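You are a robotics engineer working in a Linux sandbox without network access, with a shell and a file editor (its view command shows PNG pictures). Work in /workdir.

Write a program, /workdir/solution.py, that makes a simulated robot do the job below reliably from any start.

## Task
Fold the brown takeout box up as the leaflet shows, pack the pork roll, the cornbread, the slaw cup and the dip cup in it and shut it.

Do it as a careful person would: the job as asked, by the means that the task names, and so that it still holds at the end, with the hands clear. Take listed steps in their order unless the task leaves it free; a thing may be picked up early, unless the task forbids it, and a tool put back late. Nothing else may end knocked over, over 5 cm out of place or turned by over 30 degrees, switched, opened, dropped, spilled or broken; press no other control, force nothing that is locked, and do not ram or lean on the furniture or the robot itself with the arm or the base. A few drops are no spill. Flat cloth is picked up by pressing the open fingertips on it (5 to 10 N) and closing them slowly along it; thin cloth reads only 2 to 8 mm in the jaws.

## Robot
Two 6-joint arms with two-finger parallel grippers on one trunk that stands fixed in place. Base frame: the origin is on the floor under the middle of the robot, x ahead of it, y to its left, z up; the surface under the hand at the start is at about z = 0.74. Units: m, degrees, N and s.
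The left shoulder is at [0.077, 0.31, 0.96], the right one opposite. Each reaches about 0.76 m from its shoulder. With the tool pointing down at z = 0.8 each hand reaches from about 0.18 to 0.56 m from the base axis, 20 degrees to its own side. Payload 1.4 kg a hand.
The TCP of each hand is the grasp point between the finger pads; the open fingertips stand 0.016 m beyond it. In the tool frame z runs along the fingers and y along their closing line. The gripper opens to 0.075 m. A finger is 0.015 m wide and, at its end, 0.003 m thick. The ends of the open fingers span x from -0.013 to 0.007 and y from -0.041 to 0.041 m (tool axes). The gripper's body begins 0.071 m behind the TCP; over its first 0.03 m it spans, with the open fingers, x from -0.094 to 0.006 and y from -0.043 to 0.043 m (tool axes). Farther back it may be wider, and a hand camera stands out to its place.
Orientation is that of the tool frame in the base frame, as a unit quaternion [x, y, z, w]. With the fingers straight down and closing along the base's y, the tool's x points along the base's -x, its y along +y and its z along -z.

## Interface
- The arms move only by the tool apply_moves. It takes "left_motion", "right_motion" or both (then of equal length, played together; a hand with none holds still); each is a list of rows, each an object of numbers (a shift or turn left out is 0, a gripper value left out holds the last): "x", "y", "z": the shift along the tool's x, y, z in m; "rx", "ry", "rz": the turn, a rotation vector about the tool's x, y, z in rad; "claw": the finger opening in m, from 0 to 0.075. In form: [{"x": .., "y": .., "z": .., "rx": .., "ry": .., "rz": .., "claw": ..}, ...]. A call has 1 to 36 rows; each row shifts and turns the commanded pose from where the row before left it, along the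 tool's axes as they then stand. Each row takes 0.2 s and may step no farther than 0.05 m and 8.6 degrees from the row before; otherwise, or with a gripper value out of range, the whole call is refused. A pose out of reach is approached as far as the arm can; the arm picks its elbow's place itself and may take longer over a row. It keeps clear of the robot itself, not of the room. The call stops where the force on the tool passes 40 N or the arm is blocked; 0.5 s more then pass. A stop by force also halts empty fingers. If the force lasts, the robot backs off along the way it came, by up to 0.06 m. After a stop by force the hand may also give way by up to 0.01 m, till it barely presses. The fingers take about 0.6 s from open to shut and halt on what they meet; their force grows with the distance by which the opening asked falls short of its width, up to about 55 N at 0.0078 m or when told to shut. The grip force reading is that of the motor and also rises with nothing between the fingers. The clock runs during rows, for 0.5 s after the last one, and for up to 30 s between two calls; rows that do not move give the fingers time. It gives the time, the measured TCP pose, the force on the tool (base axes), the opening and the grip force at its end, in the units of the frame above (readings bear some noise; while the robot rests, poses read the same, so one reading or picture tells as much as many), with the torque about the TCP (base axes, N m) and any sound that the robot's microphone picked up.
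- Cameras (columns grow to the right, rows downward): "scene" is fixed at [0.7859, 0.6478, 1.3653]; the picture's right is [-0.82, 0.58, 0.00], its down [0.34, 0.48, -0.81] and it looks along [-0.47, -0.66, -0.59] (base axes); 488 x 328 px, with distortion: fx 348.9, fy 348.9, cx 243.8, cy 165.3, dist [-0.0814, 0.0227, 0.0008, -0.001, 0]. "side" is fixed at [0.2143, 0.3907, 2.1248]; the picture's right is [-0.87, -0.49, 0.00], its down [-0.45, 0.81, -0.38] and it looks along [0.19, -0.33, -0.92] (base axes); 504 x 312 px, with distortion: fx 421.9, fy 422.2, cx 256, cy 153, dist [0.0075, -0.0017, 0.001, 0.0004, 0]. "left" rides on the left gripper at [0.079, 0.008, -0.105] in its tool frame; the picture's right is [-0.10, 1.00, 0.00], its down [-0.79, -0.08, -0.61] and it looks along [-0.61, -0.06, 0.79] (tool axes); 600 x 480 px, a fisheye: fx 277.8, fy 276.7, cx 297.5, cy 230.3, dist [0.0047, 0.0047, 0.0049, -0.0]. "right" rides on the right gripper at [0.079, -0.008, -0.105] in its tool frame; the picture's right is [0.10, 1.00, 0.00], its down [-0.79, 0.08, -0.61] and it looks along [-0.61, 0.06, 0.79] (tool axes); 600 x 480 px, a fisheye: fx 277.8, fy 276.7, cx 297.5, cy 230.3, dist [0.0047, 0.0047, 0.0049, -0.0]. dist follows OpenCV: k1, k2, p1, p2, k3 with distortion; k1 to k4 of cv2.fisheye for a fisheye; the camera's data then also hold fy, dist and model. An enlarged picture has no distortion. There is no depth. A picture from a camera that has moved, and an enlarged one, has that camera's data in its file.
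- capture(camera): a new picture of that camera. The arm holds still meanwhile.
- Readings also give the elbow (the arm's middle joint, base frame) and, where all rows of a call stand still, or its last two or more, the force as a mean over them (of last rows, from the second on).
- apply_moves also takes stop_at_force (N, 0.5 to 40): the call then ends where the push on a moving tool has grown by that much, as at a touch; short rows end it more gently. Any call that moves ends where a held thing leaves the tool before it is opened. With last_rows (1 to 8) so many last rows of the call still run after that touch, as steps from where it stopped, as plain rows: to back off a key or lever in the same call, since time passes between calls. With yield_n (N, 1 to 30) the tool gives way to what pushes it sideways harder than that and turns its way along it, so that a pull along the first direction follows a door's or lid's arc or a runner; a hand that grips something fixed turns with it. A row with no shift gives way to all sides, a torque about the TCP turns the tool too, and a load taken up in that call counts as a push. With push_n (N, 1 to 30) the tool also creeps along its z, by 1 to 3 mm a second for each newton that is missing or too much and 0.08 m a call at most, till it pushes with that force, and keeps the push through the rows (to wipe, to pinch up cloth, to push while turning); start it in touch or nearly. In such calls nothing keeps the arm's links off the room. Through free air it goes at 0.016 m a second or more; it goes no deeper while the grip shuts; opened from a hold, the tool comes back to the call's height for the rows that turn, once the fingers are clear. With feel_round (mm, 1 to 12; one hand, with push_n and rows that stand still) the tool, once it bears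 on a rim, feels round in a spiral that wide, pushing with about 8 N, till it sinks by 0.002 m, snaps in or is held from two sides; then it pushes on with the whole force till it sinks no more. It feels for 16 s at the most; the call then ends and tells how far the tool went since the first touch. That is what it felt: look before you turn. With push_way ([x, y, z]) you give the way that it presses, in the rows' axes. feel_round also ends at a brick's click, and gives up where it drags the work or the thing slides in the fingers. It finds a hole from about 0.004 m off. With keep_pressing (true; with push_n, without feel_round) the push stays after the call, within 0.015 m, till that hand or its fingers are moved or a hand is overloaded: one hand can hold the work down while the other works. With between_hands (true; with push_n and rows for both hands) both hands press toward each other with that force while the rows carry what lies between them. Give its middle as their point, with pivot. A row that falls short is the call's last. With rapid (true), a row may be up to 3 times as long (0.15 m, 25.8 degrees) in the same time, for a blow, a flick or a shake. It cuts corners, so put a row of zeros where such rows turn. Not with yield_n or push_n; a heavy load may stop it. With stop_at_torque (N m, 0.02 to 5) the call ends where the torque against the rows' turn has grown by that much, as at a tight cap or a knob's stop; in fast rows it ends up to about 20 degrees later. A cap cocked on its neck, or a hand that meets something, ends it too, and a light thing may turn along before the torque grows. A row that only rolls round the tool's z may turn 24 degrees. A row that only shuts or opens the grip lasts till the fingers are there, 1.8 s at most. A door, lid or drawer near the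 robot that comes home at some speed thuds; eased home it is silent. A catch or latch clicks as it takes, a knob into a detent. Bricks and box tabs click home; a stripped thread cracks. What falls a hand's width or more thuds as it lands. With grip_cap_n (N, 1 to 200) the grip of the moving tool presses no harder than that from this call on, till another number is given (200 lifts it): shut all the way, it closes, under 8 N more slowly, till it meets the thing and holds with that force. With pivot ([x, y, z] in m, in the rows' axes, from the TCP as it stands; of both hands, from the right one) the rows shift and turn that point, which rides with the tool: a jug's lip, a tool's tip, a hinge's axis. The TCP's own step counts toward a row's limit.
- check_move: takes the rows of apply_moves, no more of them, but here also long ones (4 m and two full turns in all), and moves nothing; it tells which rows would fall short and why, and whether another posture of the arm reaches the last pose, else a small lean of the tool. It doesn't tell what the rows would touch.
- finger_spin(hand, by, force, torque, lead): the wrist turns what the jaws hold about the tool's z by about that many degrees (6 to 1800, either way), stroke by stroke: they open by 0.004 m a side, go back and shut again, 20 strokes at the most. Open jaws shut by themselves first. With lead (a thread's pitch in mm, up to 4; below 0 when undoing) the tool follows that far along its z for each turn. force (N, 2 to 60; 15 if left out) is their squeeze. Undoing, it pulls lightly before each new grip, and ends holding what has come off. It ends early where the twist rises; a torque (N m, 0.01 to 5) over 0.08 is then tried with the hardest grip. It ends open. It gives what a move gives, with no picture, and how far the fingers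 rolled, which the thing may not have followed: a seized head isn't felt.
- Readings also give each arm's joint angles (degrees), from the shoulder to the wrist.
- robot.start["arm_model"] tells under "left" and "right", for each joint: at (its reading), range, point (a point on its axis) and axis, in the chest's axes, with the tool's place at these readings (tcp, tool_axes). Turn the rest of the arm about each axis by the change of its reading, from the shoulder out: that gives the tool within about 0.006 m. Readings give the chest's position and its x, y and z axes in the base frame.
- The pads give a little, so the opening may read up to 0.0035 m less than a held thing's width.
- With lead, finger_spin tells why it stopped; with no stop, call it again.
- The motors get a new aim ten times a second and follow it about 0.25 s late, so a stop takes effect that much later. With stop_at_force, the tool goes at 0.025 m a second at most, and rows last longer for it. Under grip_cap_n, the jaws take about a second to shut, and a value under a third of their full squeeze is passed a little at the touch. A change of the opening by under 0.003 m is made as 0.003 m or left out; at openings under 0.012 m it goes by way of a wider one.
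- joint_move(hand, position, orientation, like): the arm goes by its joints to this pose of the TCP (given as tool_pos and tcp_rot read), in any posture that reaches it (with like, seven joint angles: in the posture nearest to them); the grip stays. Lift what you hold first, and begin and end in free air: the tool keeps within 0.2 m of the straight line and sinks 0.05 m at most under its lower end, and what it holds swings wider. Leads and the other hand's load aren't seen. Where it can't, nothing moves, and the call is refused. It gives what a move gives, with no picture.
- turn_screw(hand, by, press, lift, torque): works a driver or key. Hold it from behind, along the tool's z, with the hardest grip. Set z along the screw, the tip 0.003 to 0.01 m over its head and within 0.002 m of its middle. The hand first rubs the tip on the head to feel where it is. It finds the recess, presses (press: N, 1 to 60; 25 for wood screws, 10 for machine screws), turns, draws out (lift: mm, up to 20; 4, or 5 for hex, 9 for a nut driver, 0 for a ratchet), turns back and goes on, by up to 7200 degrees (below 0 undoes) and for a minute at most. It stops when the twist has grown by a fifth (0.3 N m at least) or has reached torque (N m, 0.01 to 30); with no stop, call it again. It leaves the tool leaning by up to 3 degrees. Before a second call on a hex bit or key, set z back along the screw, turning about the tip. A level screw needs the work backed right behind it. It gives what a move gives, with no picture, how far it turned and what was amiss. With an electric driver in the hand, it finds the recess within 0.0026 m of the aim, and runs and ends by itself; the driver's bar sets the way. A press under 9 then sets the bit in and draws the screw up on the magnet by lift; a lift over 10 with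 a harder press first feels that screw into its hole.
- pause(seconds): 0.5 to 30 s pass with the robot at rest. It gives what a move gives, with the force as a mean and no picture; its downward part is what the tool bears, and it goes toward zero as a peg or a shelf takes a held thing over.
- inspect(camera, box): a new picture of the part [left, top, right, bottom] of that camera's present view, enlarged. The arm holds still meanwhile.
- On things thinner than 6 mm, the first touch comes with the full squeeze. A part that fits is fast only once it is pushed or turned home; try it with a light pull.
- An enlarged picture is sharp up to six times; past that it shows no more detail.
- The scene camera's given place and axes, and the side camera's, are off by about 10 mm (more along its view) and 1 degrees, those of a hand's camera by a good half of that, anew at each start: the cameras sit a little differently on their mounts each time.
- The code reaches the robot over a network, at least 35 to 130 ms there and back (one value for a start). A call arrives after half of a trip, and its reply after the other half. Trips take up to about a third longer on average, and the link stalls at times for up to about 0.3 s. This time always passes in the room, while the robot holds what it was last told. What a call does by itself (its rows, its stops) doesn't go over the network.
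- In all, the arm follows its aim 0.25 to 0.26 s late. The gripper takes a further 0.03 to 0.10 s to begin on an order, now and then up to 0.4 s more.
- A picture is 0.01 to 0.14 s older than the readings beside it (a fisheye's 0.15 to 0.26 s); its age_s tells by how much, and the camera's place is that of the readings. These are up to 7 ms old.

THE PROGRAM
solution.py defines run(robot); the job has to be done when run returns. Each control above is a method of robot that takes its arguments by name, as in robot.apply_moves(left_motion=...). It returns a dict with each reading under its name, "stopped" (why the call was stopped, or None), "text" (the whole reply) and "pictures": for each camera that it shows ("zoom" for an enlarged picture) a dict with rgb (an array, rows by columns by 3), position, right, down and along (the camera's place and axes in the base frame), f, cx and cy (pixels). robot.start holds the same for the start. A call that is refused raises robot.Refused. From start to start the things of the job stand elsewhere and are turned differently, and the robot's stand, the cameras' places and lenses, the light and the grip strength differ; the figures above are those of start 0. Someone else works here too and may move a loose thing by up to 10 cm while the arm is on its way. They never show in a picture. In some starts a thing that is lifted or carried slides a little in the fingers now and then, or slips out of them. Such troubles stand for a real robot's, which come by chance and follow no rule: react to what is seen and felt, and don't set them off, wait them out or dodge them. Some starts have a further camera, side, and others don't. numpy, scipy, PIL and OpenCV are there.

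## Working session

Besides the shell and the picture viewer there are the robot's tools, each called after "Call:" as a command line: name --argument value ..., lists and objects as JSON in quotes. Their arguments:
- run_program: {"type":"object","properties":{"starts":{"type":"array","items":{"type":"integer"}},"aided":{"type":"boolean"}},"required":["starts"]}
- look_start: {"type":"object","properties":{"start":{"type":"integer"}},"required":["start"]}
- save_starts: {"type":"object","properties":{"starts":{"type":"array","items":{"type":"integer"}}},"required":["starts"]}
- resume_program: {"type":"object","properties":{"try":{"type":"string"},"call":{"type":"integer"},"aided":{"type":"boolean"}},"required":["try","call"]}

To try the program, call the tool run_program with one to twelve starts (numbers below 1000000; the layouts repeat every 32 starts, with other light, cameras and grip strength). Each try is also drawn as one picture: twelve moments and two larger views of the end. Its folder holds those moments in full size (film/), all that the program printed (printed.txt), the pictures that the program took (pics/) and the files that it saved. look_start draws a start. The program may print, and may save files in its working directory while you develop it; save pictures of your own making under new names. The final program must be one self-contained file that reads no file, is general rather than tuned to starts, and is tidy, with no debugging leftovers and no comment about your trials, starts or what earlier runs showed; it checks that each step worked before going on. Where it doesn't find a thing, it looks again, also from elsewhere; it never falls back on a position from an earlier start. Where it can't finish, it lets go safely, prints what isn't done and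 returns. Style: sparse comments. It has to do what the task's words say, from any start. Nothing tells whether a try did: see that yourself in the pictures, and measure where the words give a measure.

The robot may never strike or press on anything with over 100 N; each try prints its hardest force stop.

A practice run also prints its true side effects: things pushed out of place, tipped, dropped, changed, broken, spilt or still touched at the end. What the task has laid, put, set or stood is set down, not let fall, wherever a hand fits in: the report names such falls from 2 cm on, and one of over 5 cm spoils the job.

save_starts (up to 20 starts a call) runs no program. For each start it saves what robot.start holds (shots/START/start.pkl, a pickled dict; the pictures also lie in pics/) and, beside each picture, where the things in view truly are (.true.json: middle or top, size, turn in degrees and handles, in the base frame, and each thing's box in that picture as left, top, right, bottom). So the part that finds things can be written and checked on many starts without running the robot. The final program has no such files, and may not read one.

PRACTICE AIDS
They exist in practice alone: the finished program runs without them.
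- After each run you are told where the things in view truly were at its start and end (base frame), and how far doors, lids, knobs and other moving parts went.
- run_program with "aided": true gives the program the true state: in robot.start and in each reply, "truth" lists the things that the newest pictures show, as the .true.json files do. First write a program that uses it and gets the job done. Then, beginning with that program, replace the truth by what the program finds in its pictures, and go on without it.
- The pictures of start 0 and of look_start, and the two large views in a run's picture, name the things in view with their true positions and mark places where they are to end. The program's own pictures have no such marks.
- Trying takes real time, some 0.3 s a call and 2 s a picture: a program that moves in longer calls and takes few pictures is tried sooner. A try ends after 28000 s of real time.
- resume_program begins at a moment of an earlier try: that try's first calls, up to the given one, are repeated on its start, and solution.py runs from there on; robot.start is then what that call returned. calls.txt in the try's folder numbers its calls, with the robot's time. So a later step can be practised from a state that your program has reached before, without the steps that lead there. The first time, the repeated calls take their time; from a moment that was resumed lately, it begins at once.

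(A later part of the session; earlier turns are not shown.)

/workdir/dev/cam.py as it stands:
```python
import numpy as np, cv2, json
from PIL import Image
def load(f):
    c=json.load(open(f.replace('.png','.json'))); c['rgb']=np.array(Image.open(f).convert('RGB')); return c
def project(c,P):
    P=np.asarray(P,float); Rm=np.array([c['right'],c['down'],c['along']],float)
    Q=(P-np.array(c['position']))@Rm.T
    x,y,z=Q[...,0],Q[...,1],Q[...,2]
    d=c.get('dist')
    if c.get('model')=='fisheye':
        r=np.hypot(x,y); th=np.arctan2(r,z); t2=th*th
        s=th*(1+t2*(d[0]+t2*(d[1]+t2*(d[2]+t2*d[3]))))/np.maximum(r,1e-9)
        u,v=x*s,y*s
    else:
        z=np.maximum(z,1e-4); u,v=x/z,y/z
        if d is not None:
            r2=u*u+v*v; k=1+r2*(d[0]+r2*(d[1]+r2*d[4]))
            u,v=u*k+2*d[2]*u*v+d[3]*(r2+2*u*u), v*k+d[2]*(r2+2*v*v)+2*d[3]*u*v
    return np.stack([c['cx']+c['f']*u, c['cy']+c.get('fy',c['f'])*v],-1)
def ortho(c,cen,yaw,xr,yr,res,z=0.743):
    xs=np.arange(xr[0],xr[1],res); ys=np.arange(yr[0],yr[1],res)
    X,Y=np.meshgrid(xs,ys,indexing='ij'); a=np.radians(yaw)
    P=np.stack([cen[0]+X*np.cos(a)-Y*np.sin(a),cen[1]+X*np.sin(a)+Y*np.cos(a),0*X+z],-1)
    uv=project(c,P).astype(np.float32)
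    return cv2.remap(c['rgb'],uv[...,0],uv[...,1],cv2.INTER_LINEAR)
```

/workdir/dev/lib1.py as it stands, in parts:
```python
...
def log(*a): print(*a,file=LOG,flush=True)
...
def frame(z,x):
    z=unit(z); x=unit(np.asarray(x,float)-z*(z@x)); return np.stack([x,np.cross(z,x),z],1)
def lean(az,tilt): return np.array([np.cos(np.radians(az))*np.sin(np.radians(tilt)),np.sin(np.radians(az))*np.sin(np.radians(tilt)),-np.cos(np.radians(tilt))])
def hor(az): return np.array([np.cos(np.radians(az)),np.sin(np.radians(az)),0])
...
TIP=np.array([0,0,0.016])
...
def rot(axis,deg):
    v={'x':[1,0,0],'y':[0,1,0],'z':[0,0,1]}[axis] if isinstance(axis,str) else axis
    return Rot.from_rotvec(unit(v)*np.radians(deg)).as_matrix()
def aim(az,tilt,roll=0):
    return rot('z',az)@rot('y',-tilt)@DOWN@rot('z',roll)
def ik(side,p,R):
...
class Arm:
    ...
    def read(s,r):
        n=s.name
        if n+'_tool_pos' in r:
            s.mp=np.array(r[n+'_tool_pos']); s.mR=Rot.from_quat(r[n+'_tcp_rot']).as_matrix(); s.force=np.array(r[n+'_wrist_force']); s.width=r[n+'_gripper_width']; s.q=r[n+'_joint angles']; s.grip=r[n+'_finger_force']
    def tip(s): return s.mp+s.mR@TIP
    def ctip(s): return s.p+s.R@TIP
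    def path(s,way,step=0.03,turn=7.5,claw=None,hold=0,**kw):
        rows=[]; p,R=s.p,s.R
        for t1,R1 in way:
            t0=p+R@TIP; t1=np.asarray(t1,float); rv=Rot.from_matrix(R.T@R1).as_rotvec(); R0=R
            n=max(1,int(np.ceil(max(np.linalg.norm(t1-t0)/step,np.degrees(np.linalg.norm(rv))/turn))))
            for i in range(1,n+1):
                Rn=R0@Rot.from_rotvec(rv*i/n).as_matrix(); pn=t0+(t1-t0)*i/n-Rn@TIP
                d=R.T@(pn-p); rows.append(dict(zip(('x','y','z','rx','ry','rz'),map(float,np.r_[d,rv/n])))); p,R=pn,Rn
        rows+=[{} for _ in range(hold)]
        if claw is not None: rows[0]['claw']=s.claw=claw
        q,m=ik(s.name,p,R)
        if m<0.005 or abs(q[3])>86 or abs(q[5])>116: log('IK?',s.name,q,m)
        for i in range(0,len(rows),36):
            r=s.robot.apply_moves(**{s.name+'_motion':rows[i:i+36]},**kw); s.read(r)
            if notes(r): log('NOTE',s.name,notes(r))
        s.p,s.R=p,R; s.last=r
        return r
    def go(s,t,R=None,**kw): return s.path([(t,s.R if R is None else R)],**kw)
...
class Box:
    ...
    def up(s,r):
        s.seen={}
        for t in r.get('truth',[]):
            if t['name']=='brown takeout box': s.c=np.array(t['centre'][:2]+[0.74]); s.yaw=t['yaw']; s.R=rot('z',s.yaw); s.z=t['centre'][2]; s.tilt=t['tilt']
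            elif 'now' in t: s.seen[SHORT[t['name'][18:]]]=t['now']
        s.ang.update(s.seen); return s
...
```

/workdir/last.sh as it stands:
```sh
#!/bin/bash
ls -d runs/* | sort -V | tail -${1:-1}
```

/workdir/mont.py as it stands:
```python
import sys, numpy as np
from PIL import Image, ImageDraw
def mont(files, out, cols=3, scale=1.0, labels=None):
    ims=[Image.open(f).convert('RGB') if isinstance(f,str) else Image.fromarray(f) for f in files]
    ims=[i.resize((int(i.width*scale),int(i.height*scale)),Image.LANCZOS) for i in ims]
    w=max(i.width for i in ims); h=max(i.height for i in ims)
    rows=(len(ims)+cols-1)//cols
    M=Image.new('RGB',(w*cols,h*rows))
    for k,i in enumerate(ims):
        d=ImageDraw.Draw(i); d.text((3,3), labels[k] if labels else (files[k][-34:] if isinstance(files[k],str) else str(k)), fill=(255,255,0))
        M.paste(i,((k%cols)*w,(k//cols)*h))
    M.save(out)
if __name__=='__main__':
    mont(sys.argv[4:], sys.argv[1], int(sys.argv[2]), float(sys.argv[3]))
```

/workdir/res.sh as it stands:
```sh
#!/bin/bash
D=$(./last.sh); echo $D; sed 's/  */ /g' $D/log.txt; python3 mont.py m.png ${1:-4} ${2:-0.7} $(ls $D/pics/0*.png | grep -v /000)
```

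```bash
cd /workdir; ./res.sh
```

```text
runs/009_start9
L tip [ -1. -30.2 20.1] lag [ 4.9 0.8 -5.3] F [-1. 0.6 1.3] box [449. 86.] z0.741 -177.0 t0 
pin tip [ -0.4 -30.3 14. ] lag [ 4.3 0.9 -5.2] F [-2.2 0.8 1. ] box [449. 86.] z0.741 -177.0 t0 
pin tip [ -0.2 -30.2 8.1] lag [ 4.2 0.8 -5.4] F [-0.1 0. 1.5] box [449. 86.] z0.741 -177.0 t0 
pin tip [ -0.5 -30.2 6. ] lag [ 4.5 0.8 -9.2] F [-0.2 -1.6 6. ] box [449. 86.] z0.741 -177.0 t0 
pin tip [ -0.6 -30.1 5.6] lag [ 4.6 0.6 -14.8] F [ 2.2 -0.5 7.7] box [449. 86.] z0.741 -177.0 t0 
pin tip [ -0.8 -30.2 5.1] lag [ 4.8 0.7 -20.3] F [ 4.7 -1.9 11. ] box [449. 86.] z0.741 -177.0 t0 
pin tip [ -0.7 -29.8 4.6] lag [ 4.7 0.3 -25.8] F [ 7. -5.1 16.2] box [449. 86.] z0.741 -177.0 t0 
above tip [176.4 30.1 18.2] lag [-0.6 2.4 -2.7] F [-0.9 0.7 0.2] box [449. 86.] z0.741 -177.0 t0 
down tip [175.6 29.9 0.8] lag [-0.6 0.1 -8.8] F [2.6 3. 3.9] box [449. 86.] z0.741 -177.0 t0 
in tip [171.3 31.4 0.9] lag [-6.3 -1.4 -6.9] F [4.7 5.9 4.6] box [449. 86.] z0.741 -177.0 t0 
in tip [170.4 30.6 0.9] lag [-9.4 -0.7 -6.9] F [4.8 4.2 5.5] box [450. 86.] z0.741 -177.0 t0 
in tip [163.9 29.3 0.8] lag [-8.9 0.7 -6.8] F [3.1 2.6 3.9] box [450. 86.] z0.741 -177.0 t0 
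in tip [160.9 27.8 0.8] lag [-10.9 1.2 -6.8] F [6.1 4.4 4.2] box [450. 85.] z0.741 -177.0 t0 
in tip [161.1 27.6 0.8] lag [-14.1 2.3 -6.8] F [6.2 3.2 4.7] box [452. 85.] z0.741 -177.0 t0 
in tip [160.7 25.1 0.7] lag [-17.8 2.8 -6.7] F [6.9 3.4 5.6] box [455. 83.] z0.741 -177.0 t0 
in tip [161.5 22.5 0.9] lag [-19.1 2.7 -6.9] F [7.2 3.4 5.2] box [462. 81.] z0.741 -176.0 t0 
arc0 tip [160.1 22.7 1.6] lag [-23.5 7.3 0.4] F [ 6.3 -1.4 2.9] box [462. 81.] z0.741 -176.0 t0 
arc10 tip [161.7 26.8 1.9] lag [-17.8 0.7 6.2] F [ 2.8 -0.8 -0.8] box [470. 79.] z0.741 -176.0 t0 
arc20 tip [160.7 34.6 2.6] lag [-23.3 -5.8 11.4] F [ 3.7 1. -0.6] box [473. 78.] z0.741 -176.0 t0 
arc30 tip [146.1 35.8 8.7] lag [-12.2 -5.9 10.8] F [ 1. 0.2 -0.7] box [475. 78.] z0.741 -176.0 t0 
NOTE right right hand out of reach, approached as far as the arm can: row 1 (row 1: the arm would meet the other arm; short by 0.008 m and 0.0 degrees)
arc40 tip [144.9 35.1 9.3] lag [-16.5 -5.1 15.2] F [ 0.6 0.4 -1.5] box [475. 78.] z0.741 -176.0 t0 
NOTE right right hand out of reach, approached as far as the arm can: row 1 (row 1: the arm would meet the other arm; short by 0.008 m and 0.0 degrees)
arc50 tip [144.8 35.2 9.3] lag [-17.5 -5.2 23.3] F [ 0.4 -1. -2.5] box [475. 78.] z0.741 -176.0 t0 
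NOTE right right hand out of reach, approached as far as the arm can: row 1 (row 1: the arm would meet the other arm; short by 0.007 m and 0.0 degrees)
arc60 tip [144.8 35. 9.4] lag [-23.2 -5. 27.2] F [-0.2 -0.6 -0.6] box [475. 78.] z0.741 -176.0 t0 
NOTE right right hand out of reach, approached as far as the arm can: row 1 (row 1: the arm would meet the other arm; short by 0.007 m and 0.0 degrees)
arc70 tip [144.7 34.9 9.5] lag [-29.4 -4.9 30.1] F [ 0.1 0.3 -1.8] box [475. 78.] z0.741 -176.0 t0 
NOTE right right hand out of reach, approached as far as the arm can: row 1 (row 1: the arm would meet the other arm; short by 0.007 m and 0.0 degrees)
arc80 tip [144.6 34.9 9.6] lag [-36. -4.9 31.8] F [ 0.3 -0. -0.9] box [475. 78.] z0.741 -176.0 t0 
NOTE right right hand out of reach, approached as far as the arm can: row 1 (row 1: the arm would meet the other arm; short by 0.007 m and 0.0 degrees)
arc90 tip [143.8 34.1 9.6] lag [-42.2 -4.1 32.4] F [-0. -0.5 -0.5] box [475. 78.] z0.741 -176.0 t0 
NOTE right right hand out of reach, approached as far as the arm can: row 1 (row 1: the arm would meet the other arm; short by 0.007 m and 0.0 degrees)
arc100 tip [143.7 34. 9.6] lag [-49. -4. 31.8] F [ 0. -0.9 -1. ] box [475. 78.] z0.741 -176.0 t0 
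NOTE right right hand out of reach, approached as far as the arm can: row 1 (row 1: the arm would meet the other arm; short by 0.007 m and 0.0 degrees)
arc110 tip [143.6 34. 9.7] lag [-55.7 -4. 29.9] F [ 0.8 -0.3 -1.7] box [475. 78.] z0.741 -176.0 t0 
NOTE right right hand out of reach, approached as far as the arm can: row 1 (row 1: the arm would meet the other arm; short by 0.007 m and 0.0 degrees)
arc120 tip [143.6 34. 9.8] lag [-62. -4. 26.8] F [ 0.3 -0.2 -1.6] box [475. 78.] z0.741 -176.0 t0 
NOTE right right hand out of reach, approached as far as the arm can: row 1 (row 1: the arm would meet the other arm; short by 0.007 m and 0.0 degrees)
arc130 tip [143.5 33.9 9.9] lag [-67.6 -3.9 22.7] F [-0.1 -0.7 -0.1] box [475. 78.] z0.741 -176.0 t0 
back tip [188.2 29.1 30.3] lag [-58.2 0.9 19.7] F [-2. -2.9 -0.7] box [475. 78.] z0.741 -176.0 t0 
back tip [238.6 28.6 40.3] lag [-58.6 1.4 19.7] F [-2.2 -4.9 -2. ] box [475. 78.] z0.741 -176.0 t0 
wait tip [238.6 28.6 40.3] lag [-58.6 1.4 19.7] F [-2.2 -4.9 -2. ] box [475. 78.] z0.741 -176.0 t0 
wait tip [238.6 28.6 40.3] lag [-58.6 1.4 19.7] F [-2.2 -4.9 -2. ] box [475. 78.] z0.741 -176.0 t0 
wait tip [238.6 28.6 40.3] lag [-58.6 1.4 19.7] F [-2.2 -4.9 -2. ] box [475. 78.] z0.741 -176.0 t0 
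wait tip [238.6 28.6 40.3] lag [-58.6 1.4 19.7] F [-2.2 -4.9 -2. ] box [475. 78.] z0.741 -176.0 t0 
```

```bash
cd /workdir; cat > t.py <<'E'
import sys; sys.path.insert(0,'dev')
from cam import *
c=load('shots/8/pics/000_side.png'); a=np.radians(140); R=np.array([[np.cos(a),-np.sin(a),0],[np.sin(a),np.cos(a),0],[0,0,1]])
for cam in ('side','scene'):
  c=load(f'shots/8/pics/000_{cam}.png')
  print(project(c,np.array([0.379,-0.104,0.743])+np.array([[.16,-.21,0],[-.16,-.21,0],[.16,.37,0],[-.16,.37,0],[0,0,0]])@R.T))
E
python3 t.py; python3 mont.py m.png 2 1.5 shots/8/pics/000_side.png shots/26/pics/000_side.png
```

```text
[[187.44462493 243.00028513]
 [184.43343797 129.45194265]
 [409.72262529 224.17520457]
 [385.98640122 113.89666928]
 [263.08237498 177.12327605]]
[[276.90181467 237.08102545]
 [176.66566015 191.16226668]
 [347.68901851 118.91138557]
 [267.97310926  94.02821924]
 [260.01051646 166.10753323]]
```

View /workdir/m.png

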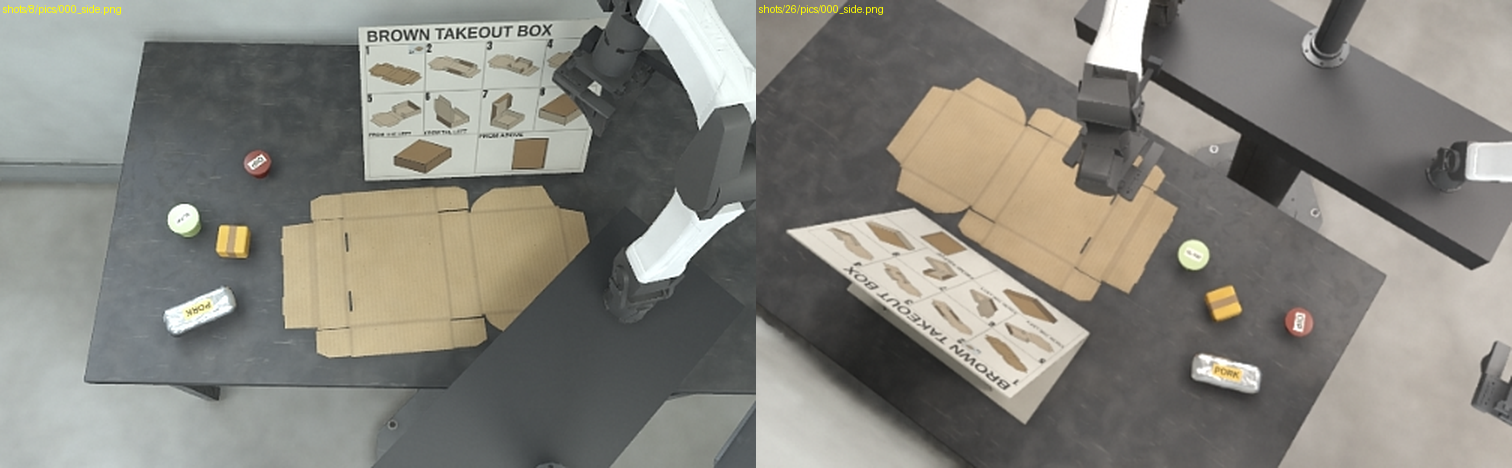

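```bash
cd /workdir; cat > solution.py <<'E'
def run(robot):
    for b in [[180,110,330,203],[290,105,410,180],[180,160,330,253]]:
        robot.inspect(camera='side',box=b)
E
```

```text
(no output)
```

Call:
run_program --starts '[8]' --aided true

```text
start 8: the program ran to its end; ended at 0 s after 3 calls; force stops 0; side effects: none; picture: runs/010_start8/film.png
truly, at the start (base frame, m): brown takeout box middle [0.379, -0.104, 0.741], turned 140.0 degrees; pork roll middle [0.554, 0.2, 0.759], turned 70.0 degrees; brown takeout box inside top [0.378, -0.105, 0.743], turned 140.0 degrees; cornbread middle [0.616, 0.076, 0.757], turned 133.0 degrees; slaw cup middle [0.704, 0.115, 0.76], turned 89.0 degrees; dip cup middle [0.702, -0.055, 0.756], turned 85.0 degrees; leaflet middle [0.475, -0.405, 0.873], turned -131.0 degrees; brown takeout box left lid wing middle [0.32, -0.36, 0.741], turned to 0.0 degrees (shut 90.0, open 0.0); brown takeout box lid flap middle [0.162, -0.366, 0.741], turned to 0.0 degrees (shut 90.0, open 0.0); brown takeout box lid middle [0.232, -0.282, 0.741], turned to 0.0 degrees (shut 90.0, open 0.0); brown takeout box left back ear middle [0.403, -0.276, 0.741], turned to 0.0 degrees (shut 90.0, open 0.0); brown takeout box back wall middle [0.304, -0.195, 0.741], turned to -0.0 degrees (shut 90.0, open 0.0); brown takeout box right lid wing middle [0.139, -0.21, 0.741], turned to 0.0 degrees (shut 90.0, open 0.0); brown takeout box left side middle [0.478, -0.186, 0.741], turned to 0.0 degrees (shut 90.0, open 0.0); brown takeout box right back ear middle [0.205, -0.113, 0.741], turned to 0.0 degrees (shut 90.0, open 0.0)
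truly, at the end (base frame, m): brown takeout box middle [0.379, -0.104, 0.741], turned 140.0 degrees; pork roll middle [0.554, 0.2, 0.759], turned 70.0 degrees; brown takeout box inside top [0.378, -0.105, 0.743], turned 140.0 degrees; cornbread middle [0.616, 0.076, 0.757], turned 133.0 degrees; slaw cup middle [0.704, 0.115, 0.76], turned 89.0 degrees; dip cup middle [0.702, -0.055, 0.756], turned 85.0 degrees; leaflet middle [0.475, -0.405, 0.873], turned -131.0 degrees; brown takeout box left lid wing middle [0.32, -0.36, 0.741], turned to 0.0 degrees (shut 90.0, open 0.0); brown takeout box lid flap middle [0.162, -0.366, 0.741], turned to 0.0 degrees (shut 90.0, open 0.0); brown takeout box lid middle [0.232, -0.282, 0.741], turned to 0.0 degrees (shut 90.0, open 0.0); brown takeout box left back ear middle [0.403, -0.276, 0.741], turned to 0.0 degrees (shut 90.0, open 0.0); brown takeout box back wall middle [0.304, -0.195, 0.741], turned to -0.0 degrees (shut 90.0, open 0.0); brown takeout box right lid wing middle [0.139, -0.21, 0.741], turned to 0.0 degrees (shut 90.0, open 0.0); brown takeout box left side middle [0.478, -0.186, 0.741], turned to 0.0 degrees (shut 90.0, open 0.0); brown takeout box right back ear middle [0.205, -0.113, 0.741], turned to 0.0 degrees (shut 90.0, open 0.0)
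truly, parts that move: brown takeout box left lid wing turns from 90 (shut) to 0 (open) degrees: 0 at the start, 0 to 0 on the way, 0 at the end; brown takeout box lid flap turns from 90 (shut) to 0 (open) degrees: 0 at the start, 0 to 0 on the way, 0 at the end; brown takeout box lid turns from 90 (shut) to 0 (open) degrees: 0 at the start, 0 to 0 on the way, 0 at the end; brown takeout box left back ear turns from 90 (shut) to 0 (open) degrees: 0 at the start, 0 to 0 on the way, 0 at the end; brown takeout box back wall turns from 90 (shut) to 0 (open) degrees: -0 at the start, -0 to -0 on the way, -0 at the end; brown takeout box right lid wing turns from 90 (shut) to 0 (open) degrees: 0 at the start, 0 to 0 on the way, 0 at the end; brown takeout box left side turns from 90 (shut) to 0 (open) degrees: 0 at the start, 0 to 0 on the way, 0 at the end; brown takeout box right back ear turns from 90 (shut) to 0 (open) degrees: 0 at the start, 0 to 0 on the way, 0 at the end
```

```bash
cd /workdir; cat > t.py <<'E'
import sys,glob; sys.path.insert(0,'dev')
from cam import *
import subprocess
D=subprocess.check_output('./last.sh').decode().strip()
res=0.0003
out=None
for f in sorted(glob.glob(D+'/pics/*zoom.png')):
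    c=load(f); im=ortho(c,[0.379,-0.104],140,[-0.18,0.18],[-0.23,0.39],res)
    m=cv2.erode((im.sum(2)>0).astype(np.uint8),np.ones((9,9)))>0
    out=im*m[...,None] if out is None else np.where(m[...,None],im,out)
out=np.ascontiguousarray(out.astype(np.uint8))
cv2.imwrite('blank.png',out[...,::-1])
for y in np.arange(-0.22,0.39,0.02):
    u=int((y+0.23)/res); cv2.line(out,(u,0),(u,15),(255,0,0)); cv2.putText(out,'%d'%round(y*1000),(u-15,30),0,0.5,(255,255,0))
for x in np.arange(-0.16,0.18,0.02):
    v=int((x+0.18)/res); cv2.line(out,(0,v),(15,v),(255,0,0)); cv2.putText(out,'%d'%round(x*1000),(18,v+5),0,0.5,(255,255,0))
Image.fromarray(out).save('m.png')
E
python3 t.py
```

```text
(no output)
```

View /workdir/m.png

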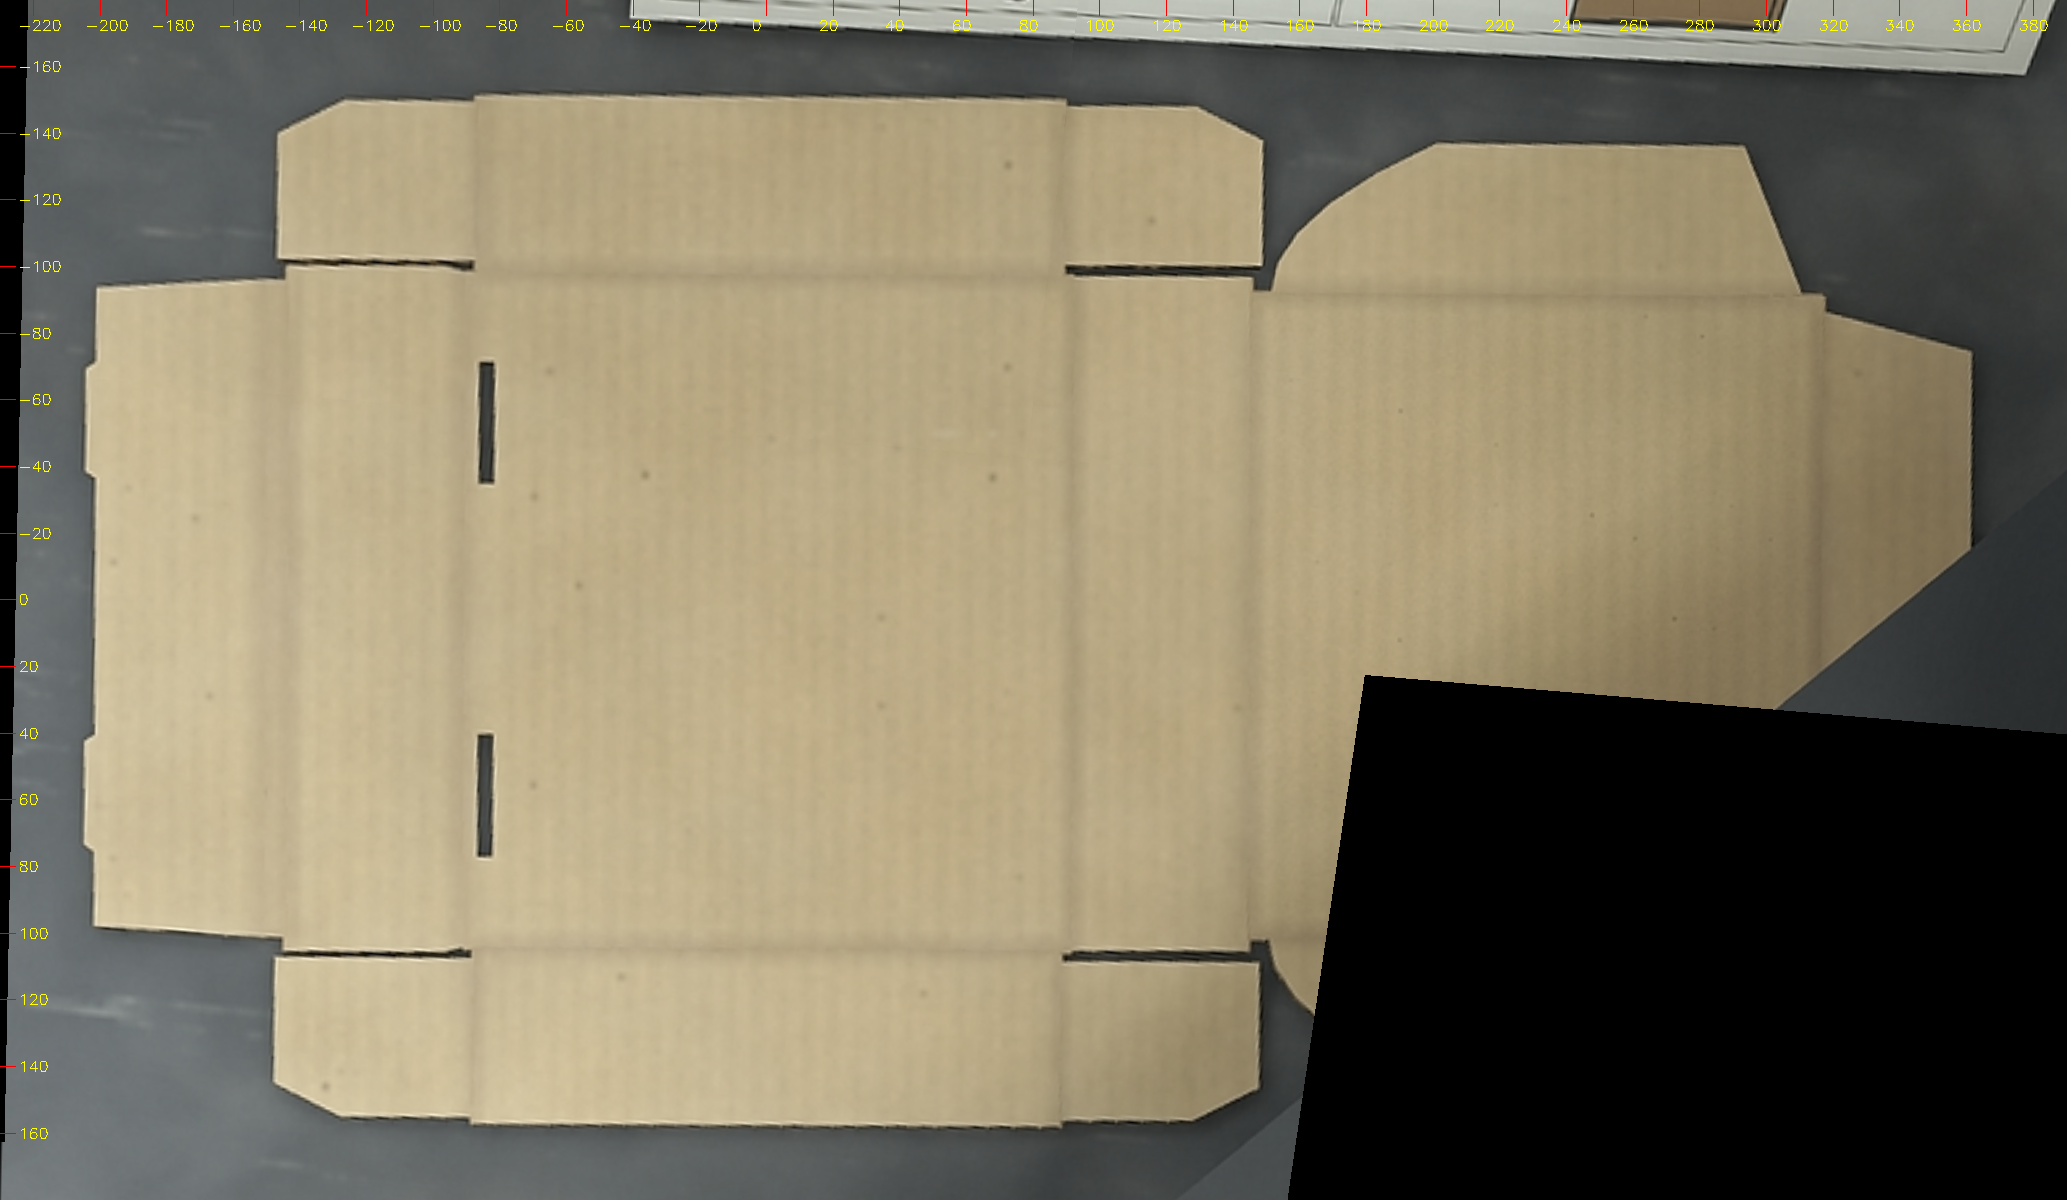

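```bash
cd /workdir
cat > dev/vis.py <<'E'
def project(c,Q):
    x,y,z=Q[...,0],Q[...,1],Q[...,2]; d=c.get('dist')
    if c.get('model')=='fisheye':
        r=np.hypot(x,y); th=np.arctan2(r,z); t2=th*th
        s=th*(1+t2*(d[0]+t2*(d[1]+t2*(d[2]+t2*d[3]))))/np.maximum(r,1e-9)
        u,v=x*s,y*s
    else:
        z=np.maximum(z,1e-4); u,v=x/z,y/z
        if d is not None:
            r2=np.minimum(u*u+v*v,2); k=1+r2*(d[0]+r2*(d[1]+r2*d[4]))
            u,v=u*k+2*d[2]*u*v+d[3]*(r2+2*u*u), v*k+d[2]*(r2+2*v*v)+2*d[3]*u*v
    return np.stack([c['cx']+c['f']*u, c['cy']+c.get('fy',c['f'])*v],-1)
def campose(c):
    U,_,V=np.linalg.svd(np.array([c['right'],c['down'],c['along']],float).T); return np.array(c['position'],float),U@V
HALF=np.array([(0,-202),(39.6,-202),(41.5,-205),(72.5,-205),(74.4,-202),(95.9,-202),(99,-145.5),(102.6,-145.5),(104.8,-147.7),(142.3,-147.7),(152.5,-128),(152.5,-88.8),(154.4,-88.8),(154.4,88.8),(152.5,88.8),(152.5,128),(142.3,147.7),(104.8,147.7),(97.2,150.7),(106,152.4),(115,158.7),(124,169),(133,182.7),(141.5,200.4),(141.5,293.3),(97.2,310.2),(97.2,317.6),(91.5,317.6),(80,362),(0,362)])/1000
OUTLINE=np.r_[HALF,HALF[-2:0:-1]*[-1,1]]
def outline_points(gap=0.005):
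    P,N=[],[]
    for a,b in zip(OUTLINE,np.roll(OUTLINE,-1,0)):
        l=np.linalg.norm(b-a)
        if l<0.011: continue
        n=max(1,int((l-0.006)/gap)); d=(b-a)/l
        for t in np.linspace(0.004,l-0.004,n) if n>1 else [l/2]:
            P.append([*(a+d*t),0.003]); N.append([d[1],-d[0],0])
    return np.array(P),np.array(N)
def cardness(rgb):
    f=cv2.GaussianBlur(rgb.astype(np.float32),(0,0),0.8)
    return np.sqrt(np.maximum(f[...,0]-0.75*f[...,2],0)+4)
def sample(img,uv):
    s=uv.shape[:-1]; uv=uv.astype(np.float32).reshape(-1,s[-1] if len(s)>1 else 1,2)
    return cv2.remap(img,uv[...,0],uv[...,1],cv2.INTER_LINEAR,borderMode=cv2.BORDER_REPLICATE).reshape(s)
def fit_flat(c,t,R,reach=(30,20,12,8,5,3,3),dbg=None):
    """t,R: camera pose in box frame"""
    P0,N=outline_points(); img=cardness(c['rgb']); H,W=img.shape; R0,t0=R,t
    for w in reach:
        P=P0.copy(); P[((t-P)*N).sum(1)>0,2]=0.0003
        f=lambda t,R,P=P: project(c,(P-t)@R)
        uv=f(t,R); T=project(c,(P+np.cross([0,0,1],N)*1e-3-t)@R)-uv; n=np.c_[T[:,1],-T[:,0]]; n/=np.linalg.norm(n,axis=1)[:,None]
        n*=np.sign(((project(c,(P+N*1e-3-t)@R)-uv)*n).sum(1))[:,None]
        s=np.arange(-w-1.5,w+1.51,0.5); prof=sample(img,uv[:,None]+n[:,None]*s[None,:,None])
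        g=prof[:,:-6]-prof[:,6:]; k=np.argmax(g*(1-0.3*np.abs(s[3:-3])/w),1).clip(1,g.shape[1]-2); i=np.arange(len(k))
        a,b,d=g[i,k-1],g[i,k],g[i,k+1]; off=s[3:-3][k]+0.5*np.clip(0.5*(a-d)/np.minimum(a-2*b+d,-1e-6),-1,1)
        ok=(uv[:,0]>4)&(uv[:,0]<W-5)&(uv[:,1]>4)&(uv[:,1]<H-5)&(b>1.3)
        if c.get('model')=='fisheye': ok&=np.hypot(uv[:,0]-c['cx'],uv[:,1]-c['cy'])<300
        J=np.stack([((f(t+e*1e-4,R)-uv)*n).sum(1)/1e-4 for e in np.eye(3)]+[((f(t,Rot.from_rotvec(e*1e-4).as_matrix()@R)-uv)*n).sum(1)/1e-4 for e in np.eye(3)],1)
        x=np.zeros(6); lam=np.diag([1/0.02**2]*3+[1/0.08**2]*3)*max(1,w*w/4); cur=np.r_[t-t0,Rot.from_matrix(R@R0.T).as_rotvec()]
        for sc in (w,w/2,w/4,w/6,w/6):
            e=off-J@x; wt=ok/(1+(e/max(sc,0.6))**2)**2
            x=np.linalg.solve(J.T@(J*wt[:,None])+lam,J.T@(wt*off)-lam@cur)
        t=t+x[:3]; R=Rot.from_rotvec(x[3:]).as_matrix()@R
    good=ok&(np.abs(e)<1.2)
    if dbg is not None:
        im=c['rgb'].copy()
        for p,g in zip(f(t,R),good): cv2.circle(im,(int(p[0]*8),int(p[1]*8)),8,(0,255,0) if g else (255,0,0),-1,shift=3)
        dbg.append(im)
    return t,R,good.sum(),np.sqrt(np.mean(e[good]**2))
E
cat > t.py <<'E'
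exec(open('dev/lib1.py').read()); exec(open('dev/vis.py').read())
import json,glob
from mont import mont
dbg=[]
for s in range(31):
    d=pickle.load(open(f'shots/{s}/start.pkl','rb'))
    b=json.load(open(f'shots/{s}/pics/000_scene.true.json'))['things']; b=[t for t in b if t['name']=='brown takeout box'][0]
    Rb=rot('z',b['yaw']); cb=np.array(b['centre'][:2]+[0.74])
    c=d['pictures']['right']; p,R=campose(c)
    t,Rc,n,e=fit_flat(c,Rb.T@(p-cb),Rb.T@R,dbg=dbg)
    pt,Rt=cb+Rb@t,Rb@Rc; dR=Rt@R.T; tcp=np.array(d['right_tool_pos'])
    print(s,n,round(e,2),'cam',(pt-p)*1000,'rot',np.degrees(Rot.from_matrix(dR).as_rotvec()),'tcp',(pt+dR@(tcp-p)-tcp)*1000, c['f'])
mont(dbg[:12],'m.png',4,0.8)
E
python3 t.py
```

```text
0 178 0.19 cam [  7.6  10.6 -10.5] rot [-1.4  1.6 -1.1] tcp [  4.8   6.5 -12.8] 277.8
1 150 0.17 cam [ -5.7   9.  -11.6] rot [ 1.6 -3.2 -0.5] tcp [ 0.1 11.2 -6.8] 277.8
2 237 0.25 cam [-7.6  6.5 -8.2] rot [-0.1 -3.3  1.6] tcp [-2.   8.8 -3.4] 277.8
3 160 0.15 cam [ 1.2 -2.   4. ] rot [-1.8  0.8 -0.2] tcp [-0.2 -5.4  2.7] 277.8
4 189 0.29 cam [ 0.3  2.3 -5.8] rot [-2.2 -0.3  1.5] tcp [ 0.6  0.5 -5.7] 277.8
5 182 0.16 cam [19.5 -9.2 -7.1] rot [-1.7  3.8  1.6] tcp [ 12.1 -10.3 -12.6] 277.8
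6 207 0.19 cam [-3.1 10.5 -2.4] rot [-1.7 -1.4 -1.7] tcp [-0.5  5.  -0.6] 277.8
7 181 0.2 cam [-13.6  11.4  -4.6] rot [ 0.8 -4.6 -5.7] tcp [-4.8  4.8  1.9] 277.8
8 218 0.2 cam [-0.4  6.4  1.1] rot [3.  1.3 0.8] tcp [-2.8 12.9 -0.2] 277.8
9 227 0.23 cam [-9.8 -2.6  5.2] rot [ 0.4 -0.1  6. ] tcp [-10.9   6.4   5.4] 277.8
10 178 0.15 cam [3.5 8.8 8.4] rot [-2.   1.3 -2.8] tcp [1.4 1.4 6.4] 277.8
11 201 0.22 cam [ 2.9  8.2 -1.9] rot [ 1.9  0.3 -5.9] tcp [ 3.1  3.5 -2. ] 277.8
12 160 0.2 cam [-0.8  0.4  3.7] rot [-2.7  0.2  2.8] tcp [-1.5 -0.6  3.1] 277.8
13 211 0.18 cam [-7.8 -9.2  6.7] rot [-1.5 -2.2  3.4] tcp [-4.5 -7.1  9.5] 277.8
14 167 0.21 cam [ -0.6   2.8 -17.1] rot [ 0.6 -3.9  0.3] tcp [  6.4   4.3 -11.4] 277.8
15 155 0.16 cam [  1.9  -3.7 -12. ] rot [-0.4 -1.4  1.4] tcp [  4.1  -2.4 -10.1] 277.8
16 209 0.23 cam [ 3.1  5.5 -0.8] rot [ 0.9  1.2 -3.2] tcp [ 1.3  2.8 -2.3] 277.8
17 260 0.22 cam [-10.5  12.2  -9.1] rot [ 2.5 -6.3 -2.8] tcp [ 1.1 12.6  0.3] 277.8
18 262 0.2 cam [-4.2  8.9 -9.3] rot [-0.4 -2.8 -3.7] tcp [ 1.2  2.9 -5.4] 277.8
19 246 0.19 cam [ 6.1 -8.  -1.8] rot [-3.5  1.5  1. ] tcp [  3.2 -13.2  -4.4] 277.8
20 190 0.2 cam [ 2.6 -3.5  7. ] rot [-3.   1.5 -1.4] tcp [ -0.1 -11.    4.6] 277.8
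21 261 0.2 cam [ 4.7 -2.9  3.4] rot [-3.   1.3  0. ] tcp [ 2.3 -8.4  1.3] 277.8
22 164 0.19 cam [ 17.3 -10.6  10.5] rot [-1.6  5.4  0.8] tcp [  6.9 -12.7   3.1] 277.8
23 186 0.19 cam [ 2.8  9.8 -9.1] rot [-1.2 -0.6 -1.6] tcp [ 4.2  5.3 -8.4] 277.8
24 150 0.18 cam [ 7.5 -6.1 -3.4] rot [-1.5  2.2  5.2] tcp [ 2.5 -1.7 -6.6] 277.8
25 177 0.15 cam [3.1 0.1 5.3] rot [-0.8 -0.2  0.2] tcp [ 3.5 -1.   5.5] 277.8
26 252 0.23 cam [ 7.2 -2.7  2.5] rot [-1.6  1.3  1.9] tcp [ 4.6 -3.   0.5] 277.8
27 170 0.16 cam [ 1.2 -0.8 -1.3] rot [ 0.5  0.1 -1.4] tcp [ 1.2 -1.8 -1.4] 277.8
28 148 0.17 cam [ 1.2  4.  -2.3] rot [-2.4  1.5 -2.4] tcp [-1.3 -3.5 -4.4] 277.8
29 173 0.15 cam [-0.9 -5.1  4.7] rot [0.1 2.9 2.1] tcp [-6.6 -2.2  0.9] 277.8
30 252 0.21 cam [ -1.9  11.  -10.4] rot [ 0.9 -3.6 -2.9] tcp [ 5.   8.5 -5.1] 277.8
```

View /workdir/m.png

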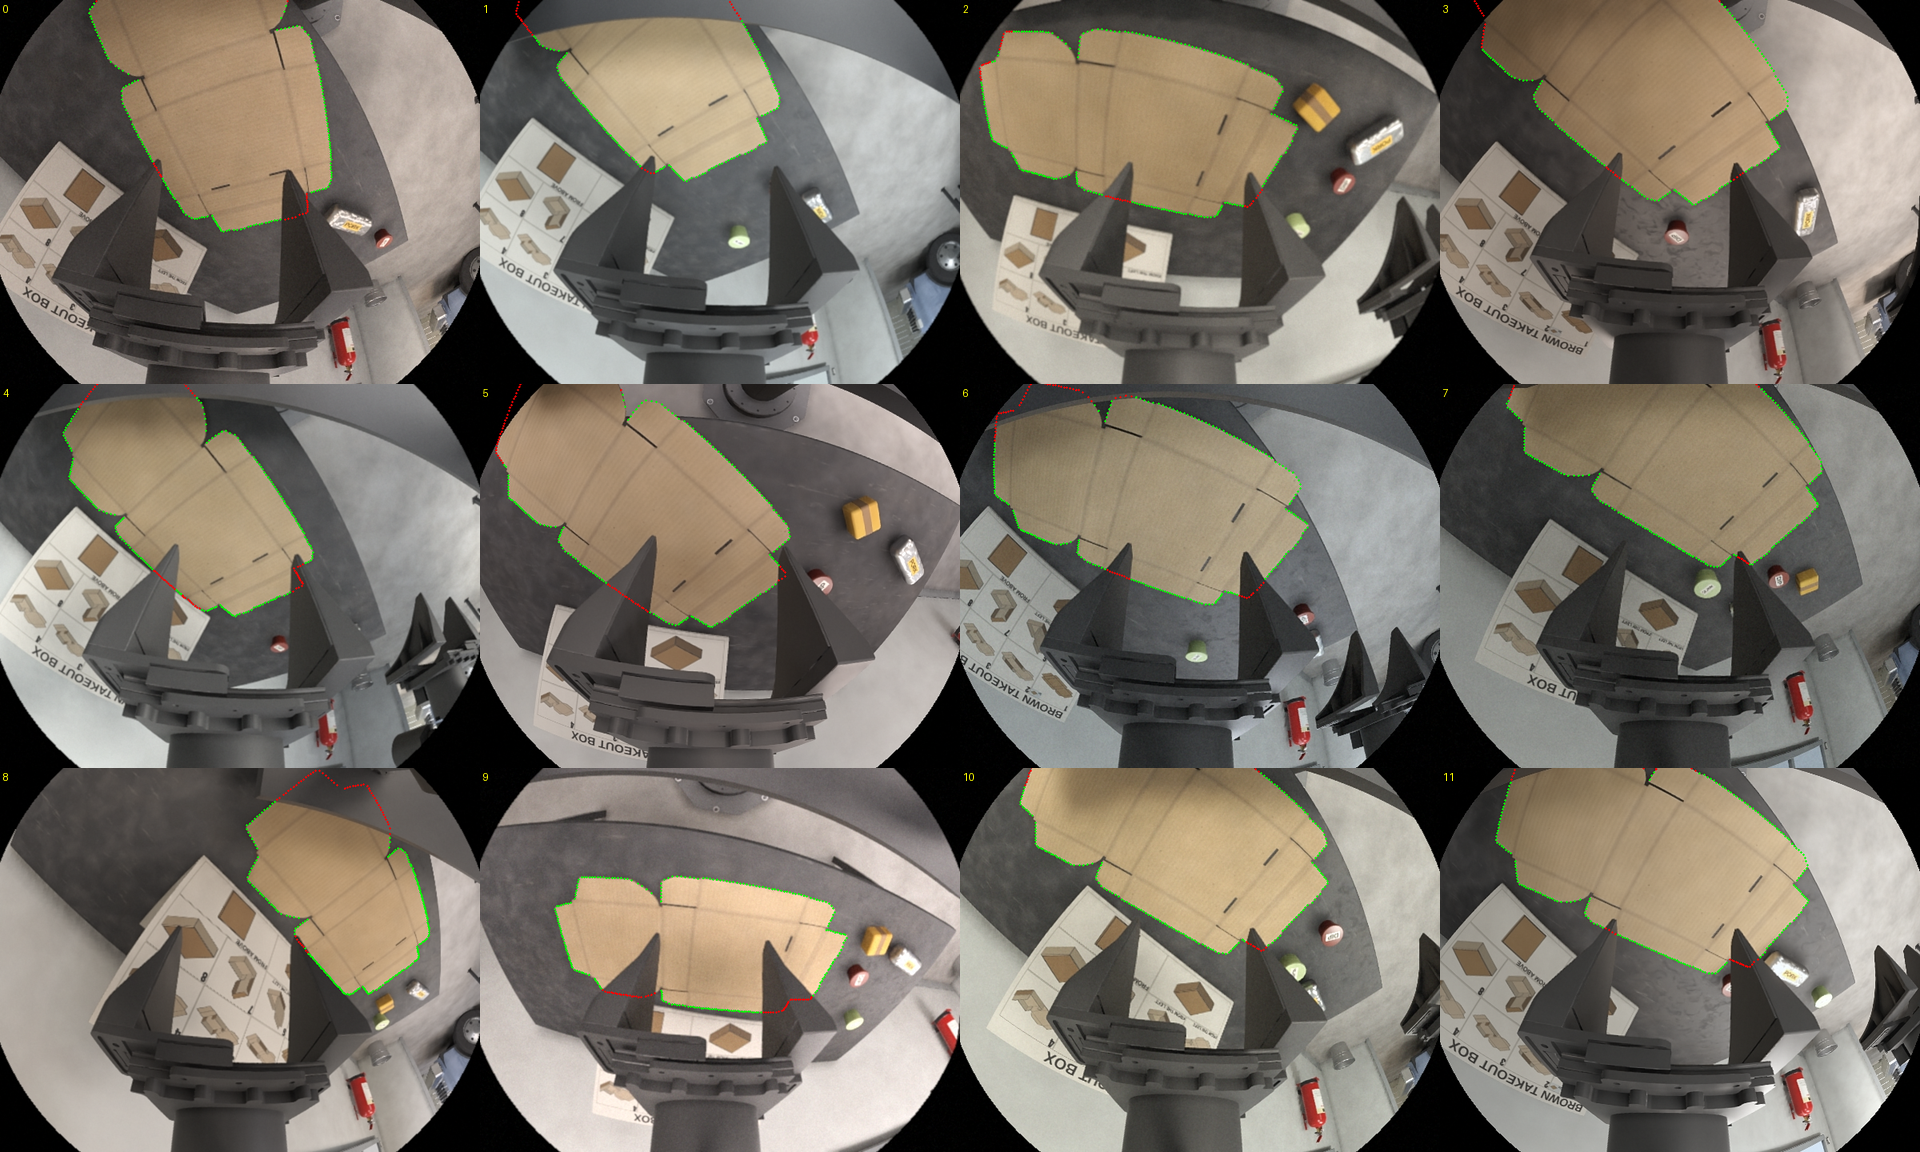

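```bash
cd /workdir
python3 - <<'E'
s=open('dev/lib1.py').read()
s=s.replace("        s.p,s.R=p,R; s.last=r\n","        s.p,s.R=p,R; s.last=r; s.short=bool(r['stopped']) or 'out of reach' in r['text']\n        if s.short: s.p,s.R=s.mp.copy(),s.mR.copy()\n")
open('dev/lib1.py','w').write(s)
E
cat dev/lib1.py dev/vis.py > solution.py; cat >> solution.py <<'E'
def feasible(side,t,R):
    q,m=ik(side,t-R@TIP,R)
    cam=t+R@np.array([0.079,0,-0.121])
    return m>0.02 and abs(q[3])<80 and abs(q[5])<105 and abs(q[4])<60 and cam[0]>0.22 and cam[2]>0.79
def run(robot):
    A={h:Arm(robot,h) for h in ('left','right')}; B=Box(robot.start); rng=np.random.default_rng(0); data=[]
    for h,s in (('left',1),('right',-1)):
        A[h].go([0.3,A[h].p[1],1.02]); A[h].go([0.26,0.33*s,1.05],aim(0,0))
    for h,s in (('right',-1),('left',1)):
        a=A[h]; k=0
        while k<16:
            t=B.w(rng.uniform(-0.06,0.12),rng.uniform(-0.16,0.2),rng.uniform(0.04,0.16))
            az=np.degrees(np.arctan2(t[1]-0.3*s,t[0]-0.06))
            R=frame(lean(az+rng.uniform(-90,90),rng.uniform(0,40)),hor(az+180+rng.uniform(-90,90)))
            if not feasible(h,t,R): continue
            if k==0: a.go([t[0],t[1],1.0],R)
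            a.go(t,R,claw=[0.075,0.075,0.03,0][k%4],hold=1)
            if k%4==3:
                for i in range(3):
                    a.go(a.ctip()+rng.normal(0,0.004,3),hold=1); r=robot.capture(camera=h); B.up(r); data.append((h,'small',r,a.p,a.R,B.c,B.yaw))
            r=robot.capture(camera=h); B.up(r); data.append((h,'free',r,a.p,a.R,B.c,B.yaw)); k+=1
            if k%4==0 and abs(B.b(t)[0])<0.1:
                a.go([t[0],t[1],0.765]); f0=a.force[2]
                for i in range(9):
                    a.go(a.ctip()-[0,0,0.005])
                    if a.tip()[2]-a.ctip()[2]>0.012: break
                r=robot.capture(camera=h); B.up(r); data.append((h,'touch',r,a.p,a.R,B.c,B.yaw))
                a.go(t+[0,0,0.02])
        a.go([a.p[0],a.p[1],1.02]); a.go([0.26,0.33*s,1.05],aim(0,0))
    pickle.dump((robot.start,data),open('data.pkl','wb'))
    a=A['right']
    a.go([0.4,-0.1,1.0],aim(0,0))
    for z in np.arange(0.64,1.0,0.03):
        r=robot.check_move(right_motion=[dict(z=1.0-z),dict(x=0.3)]); log(round(z,2),r['text'])
E
```

```text
(no output)
```

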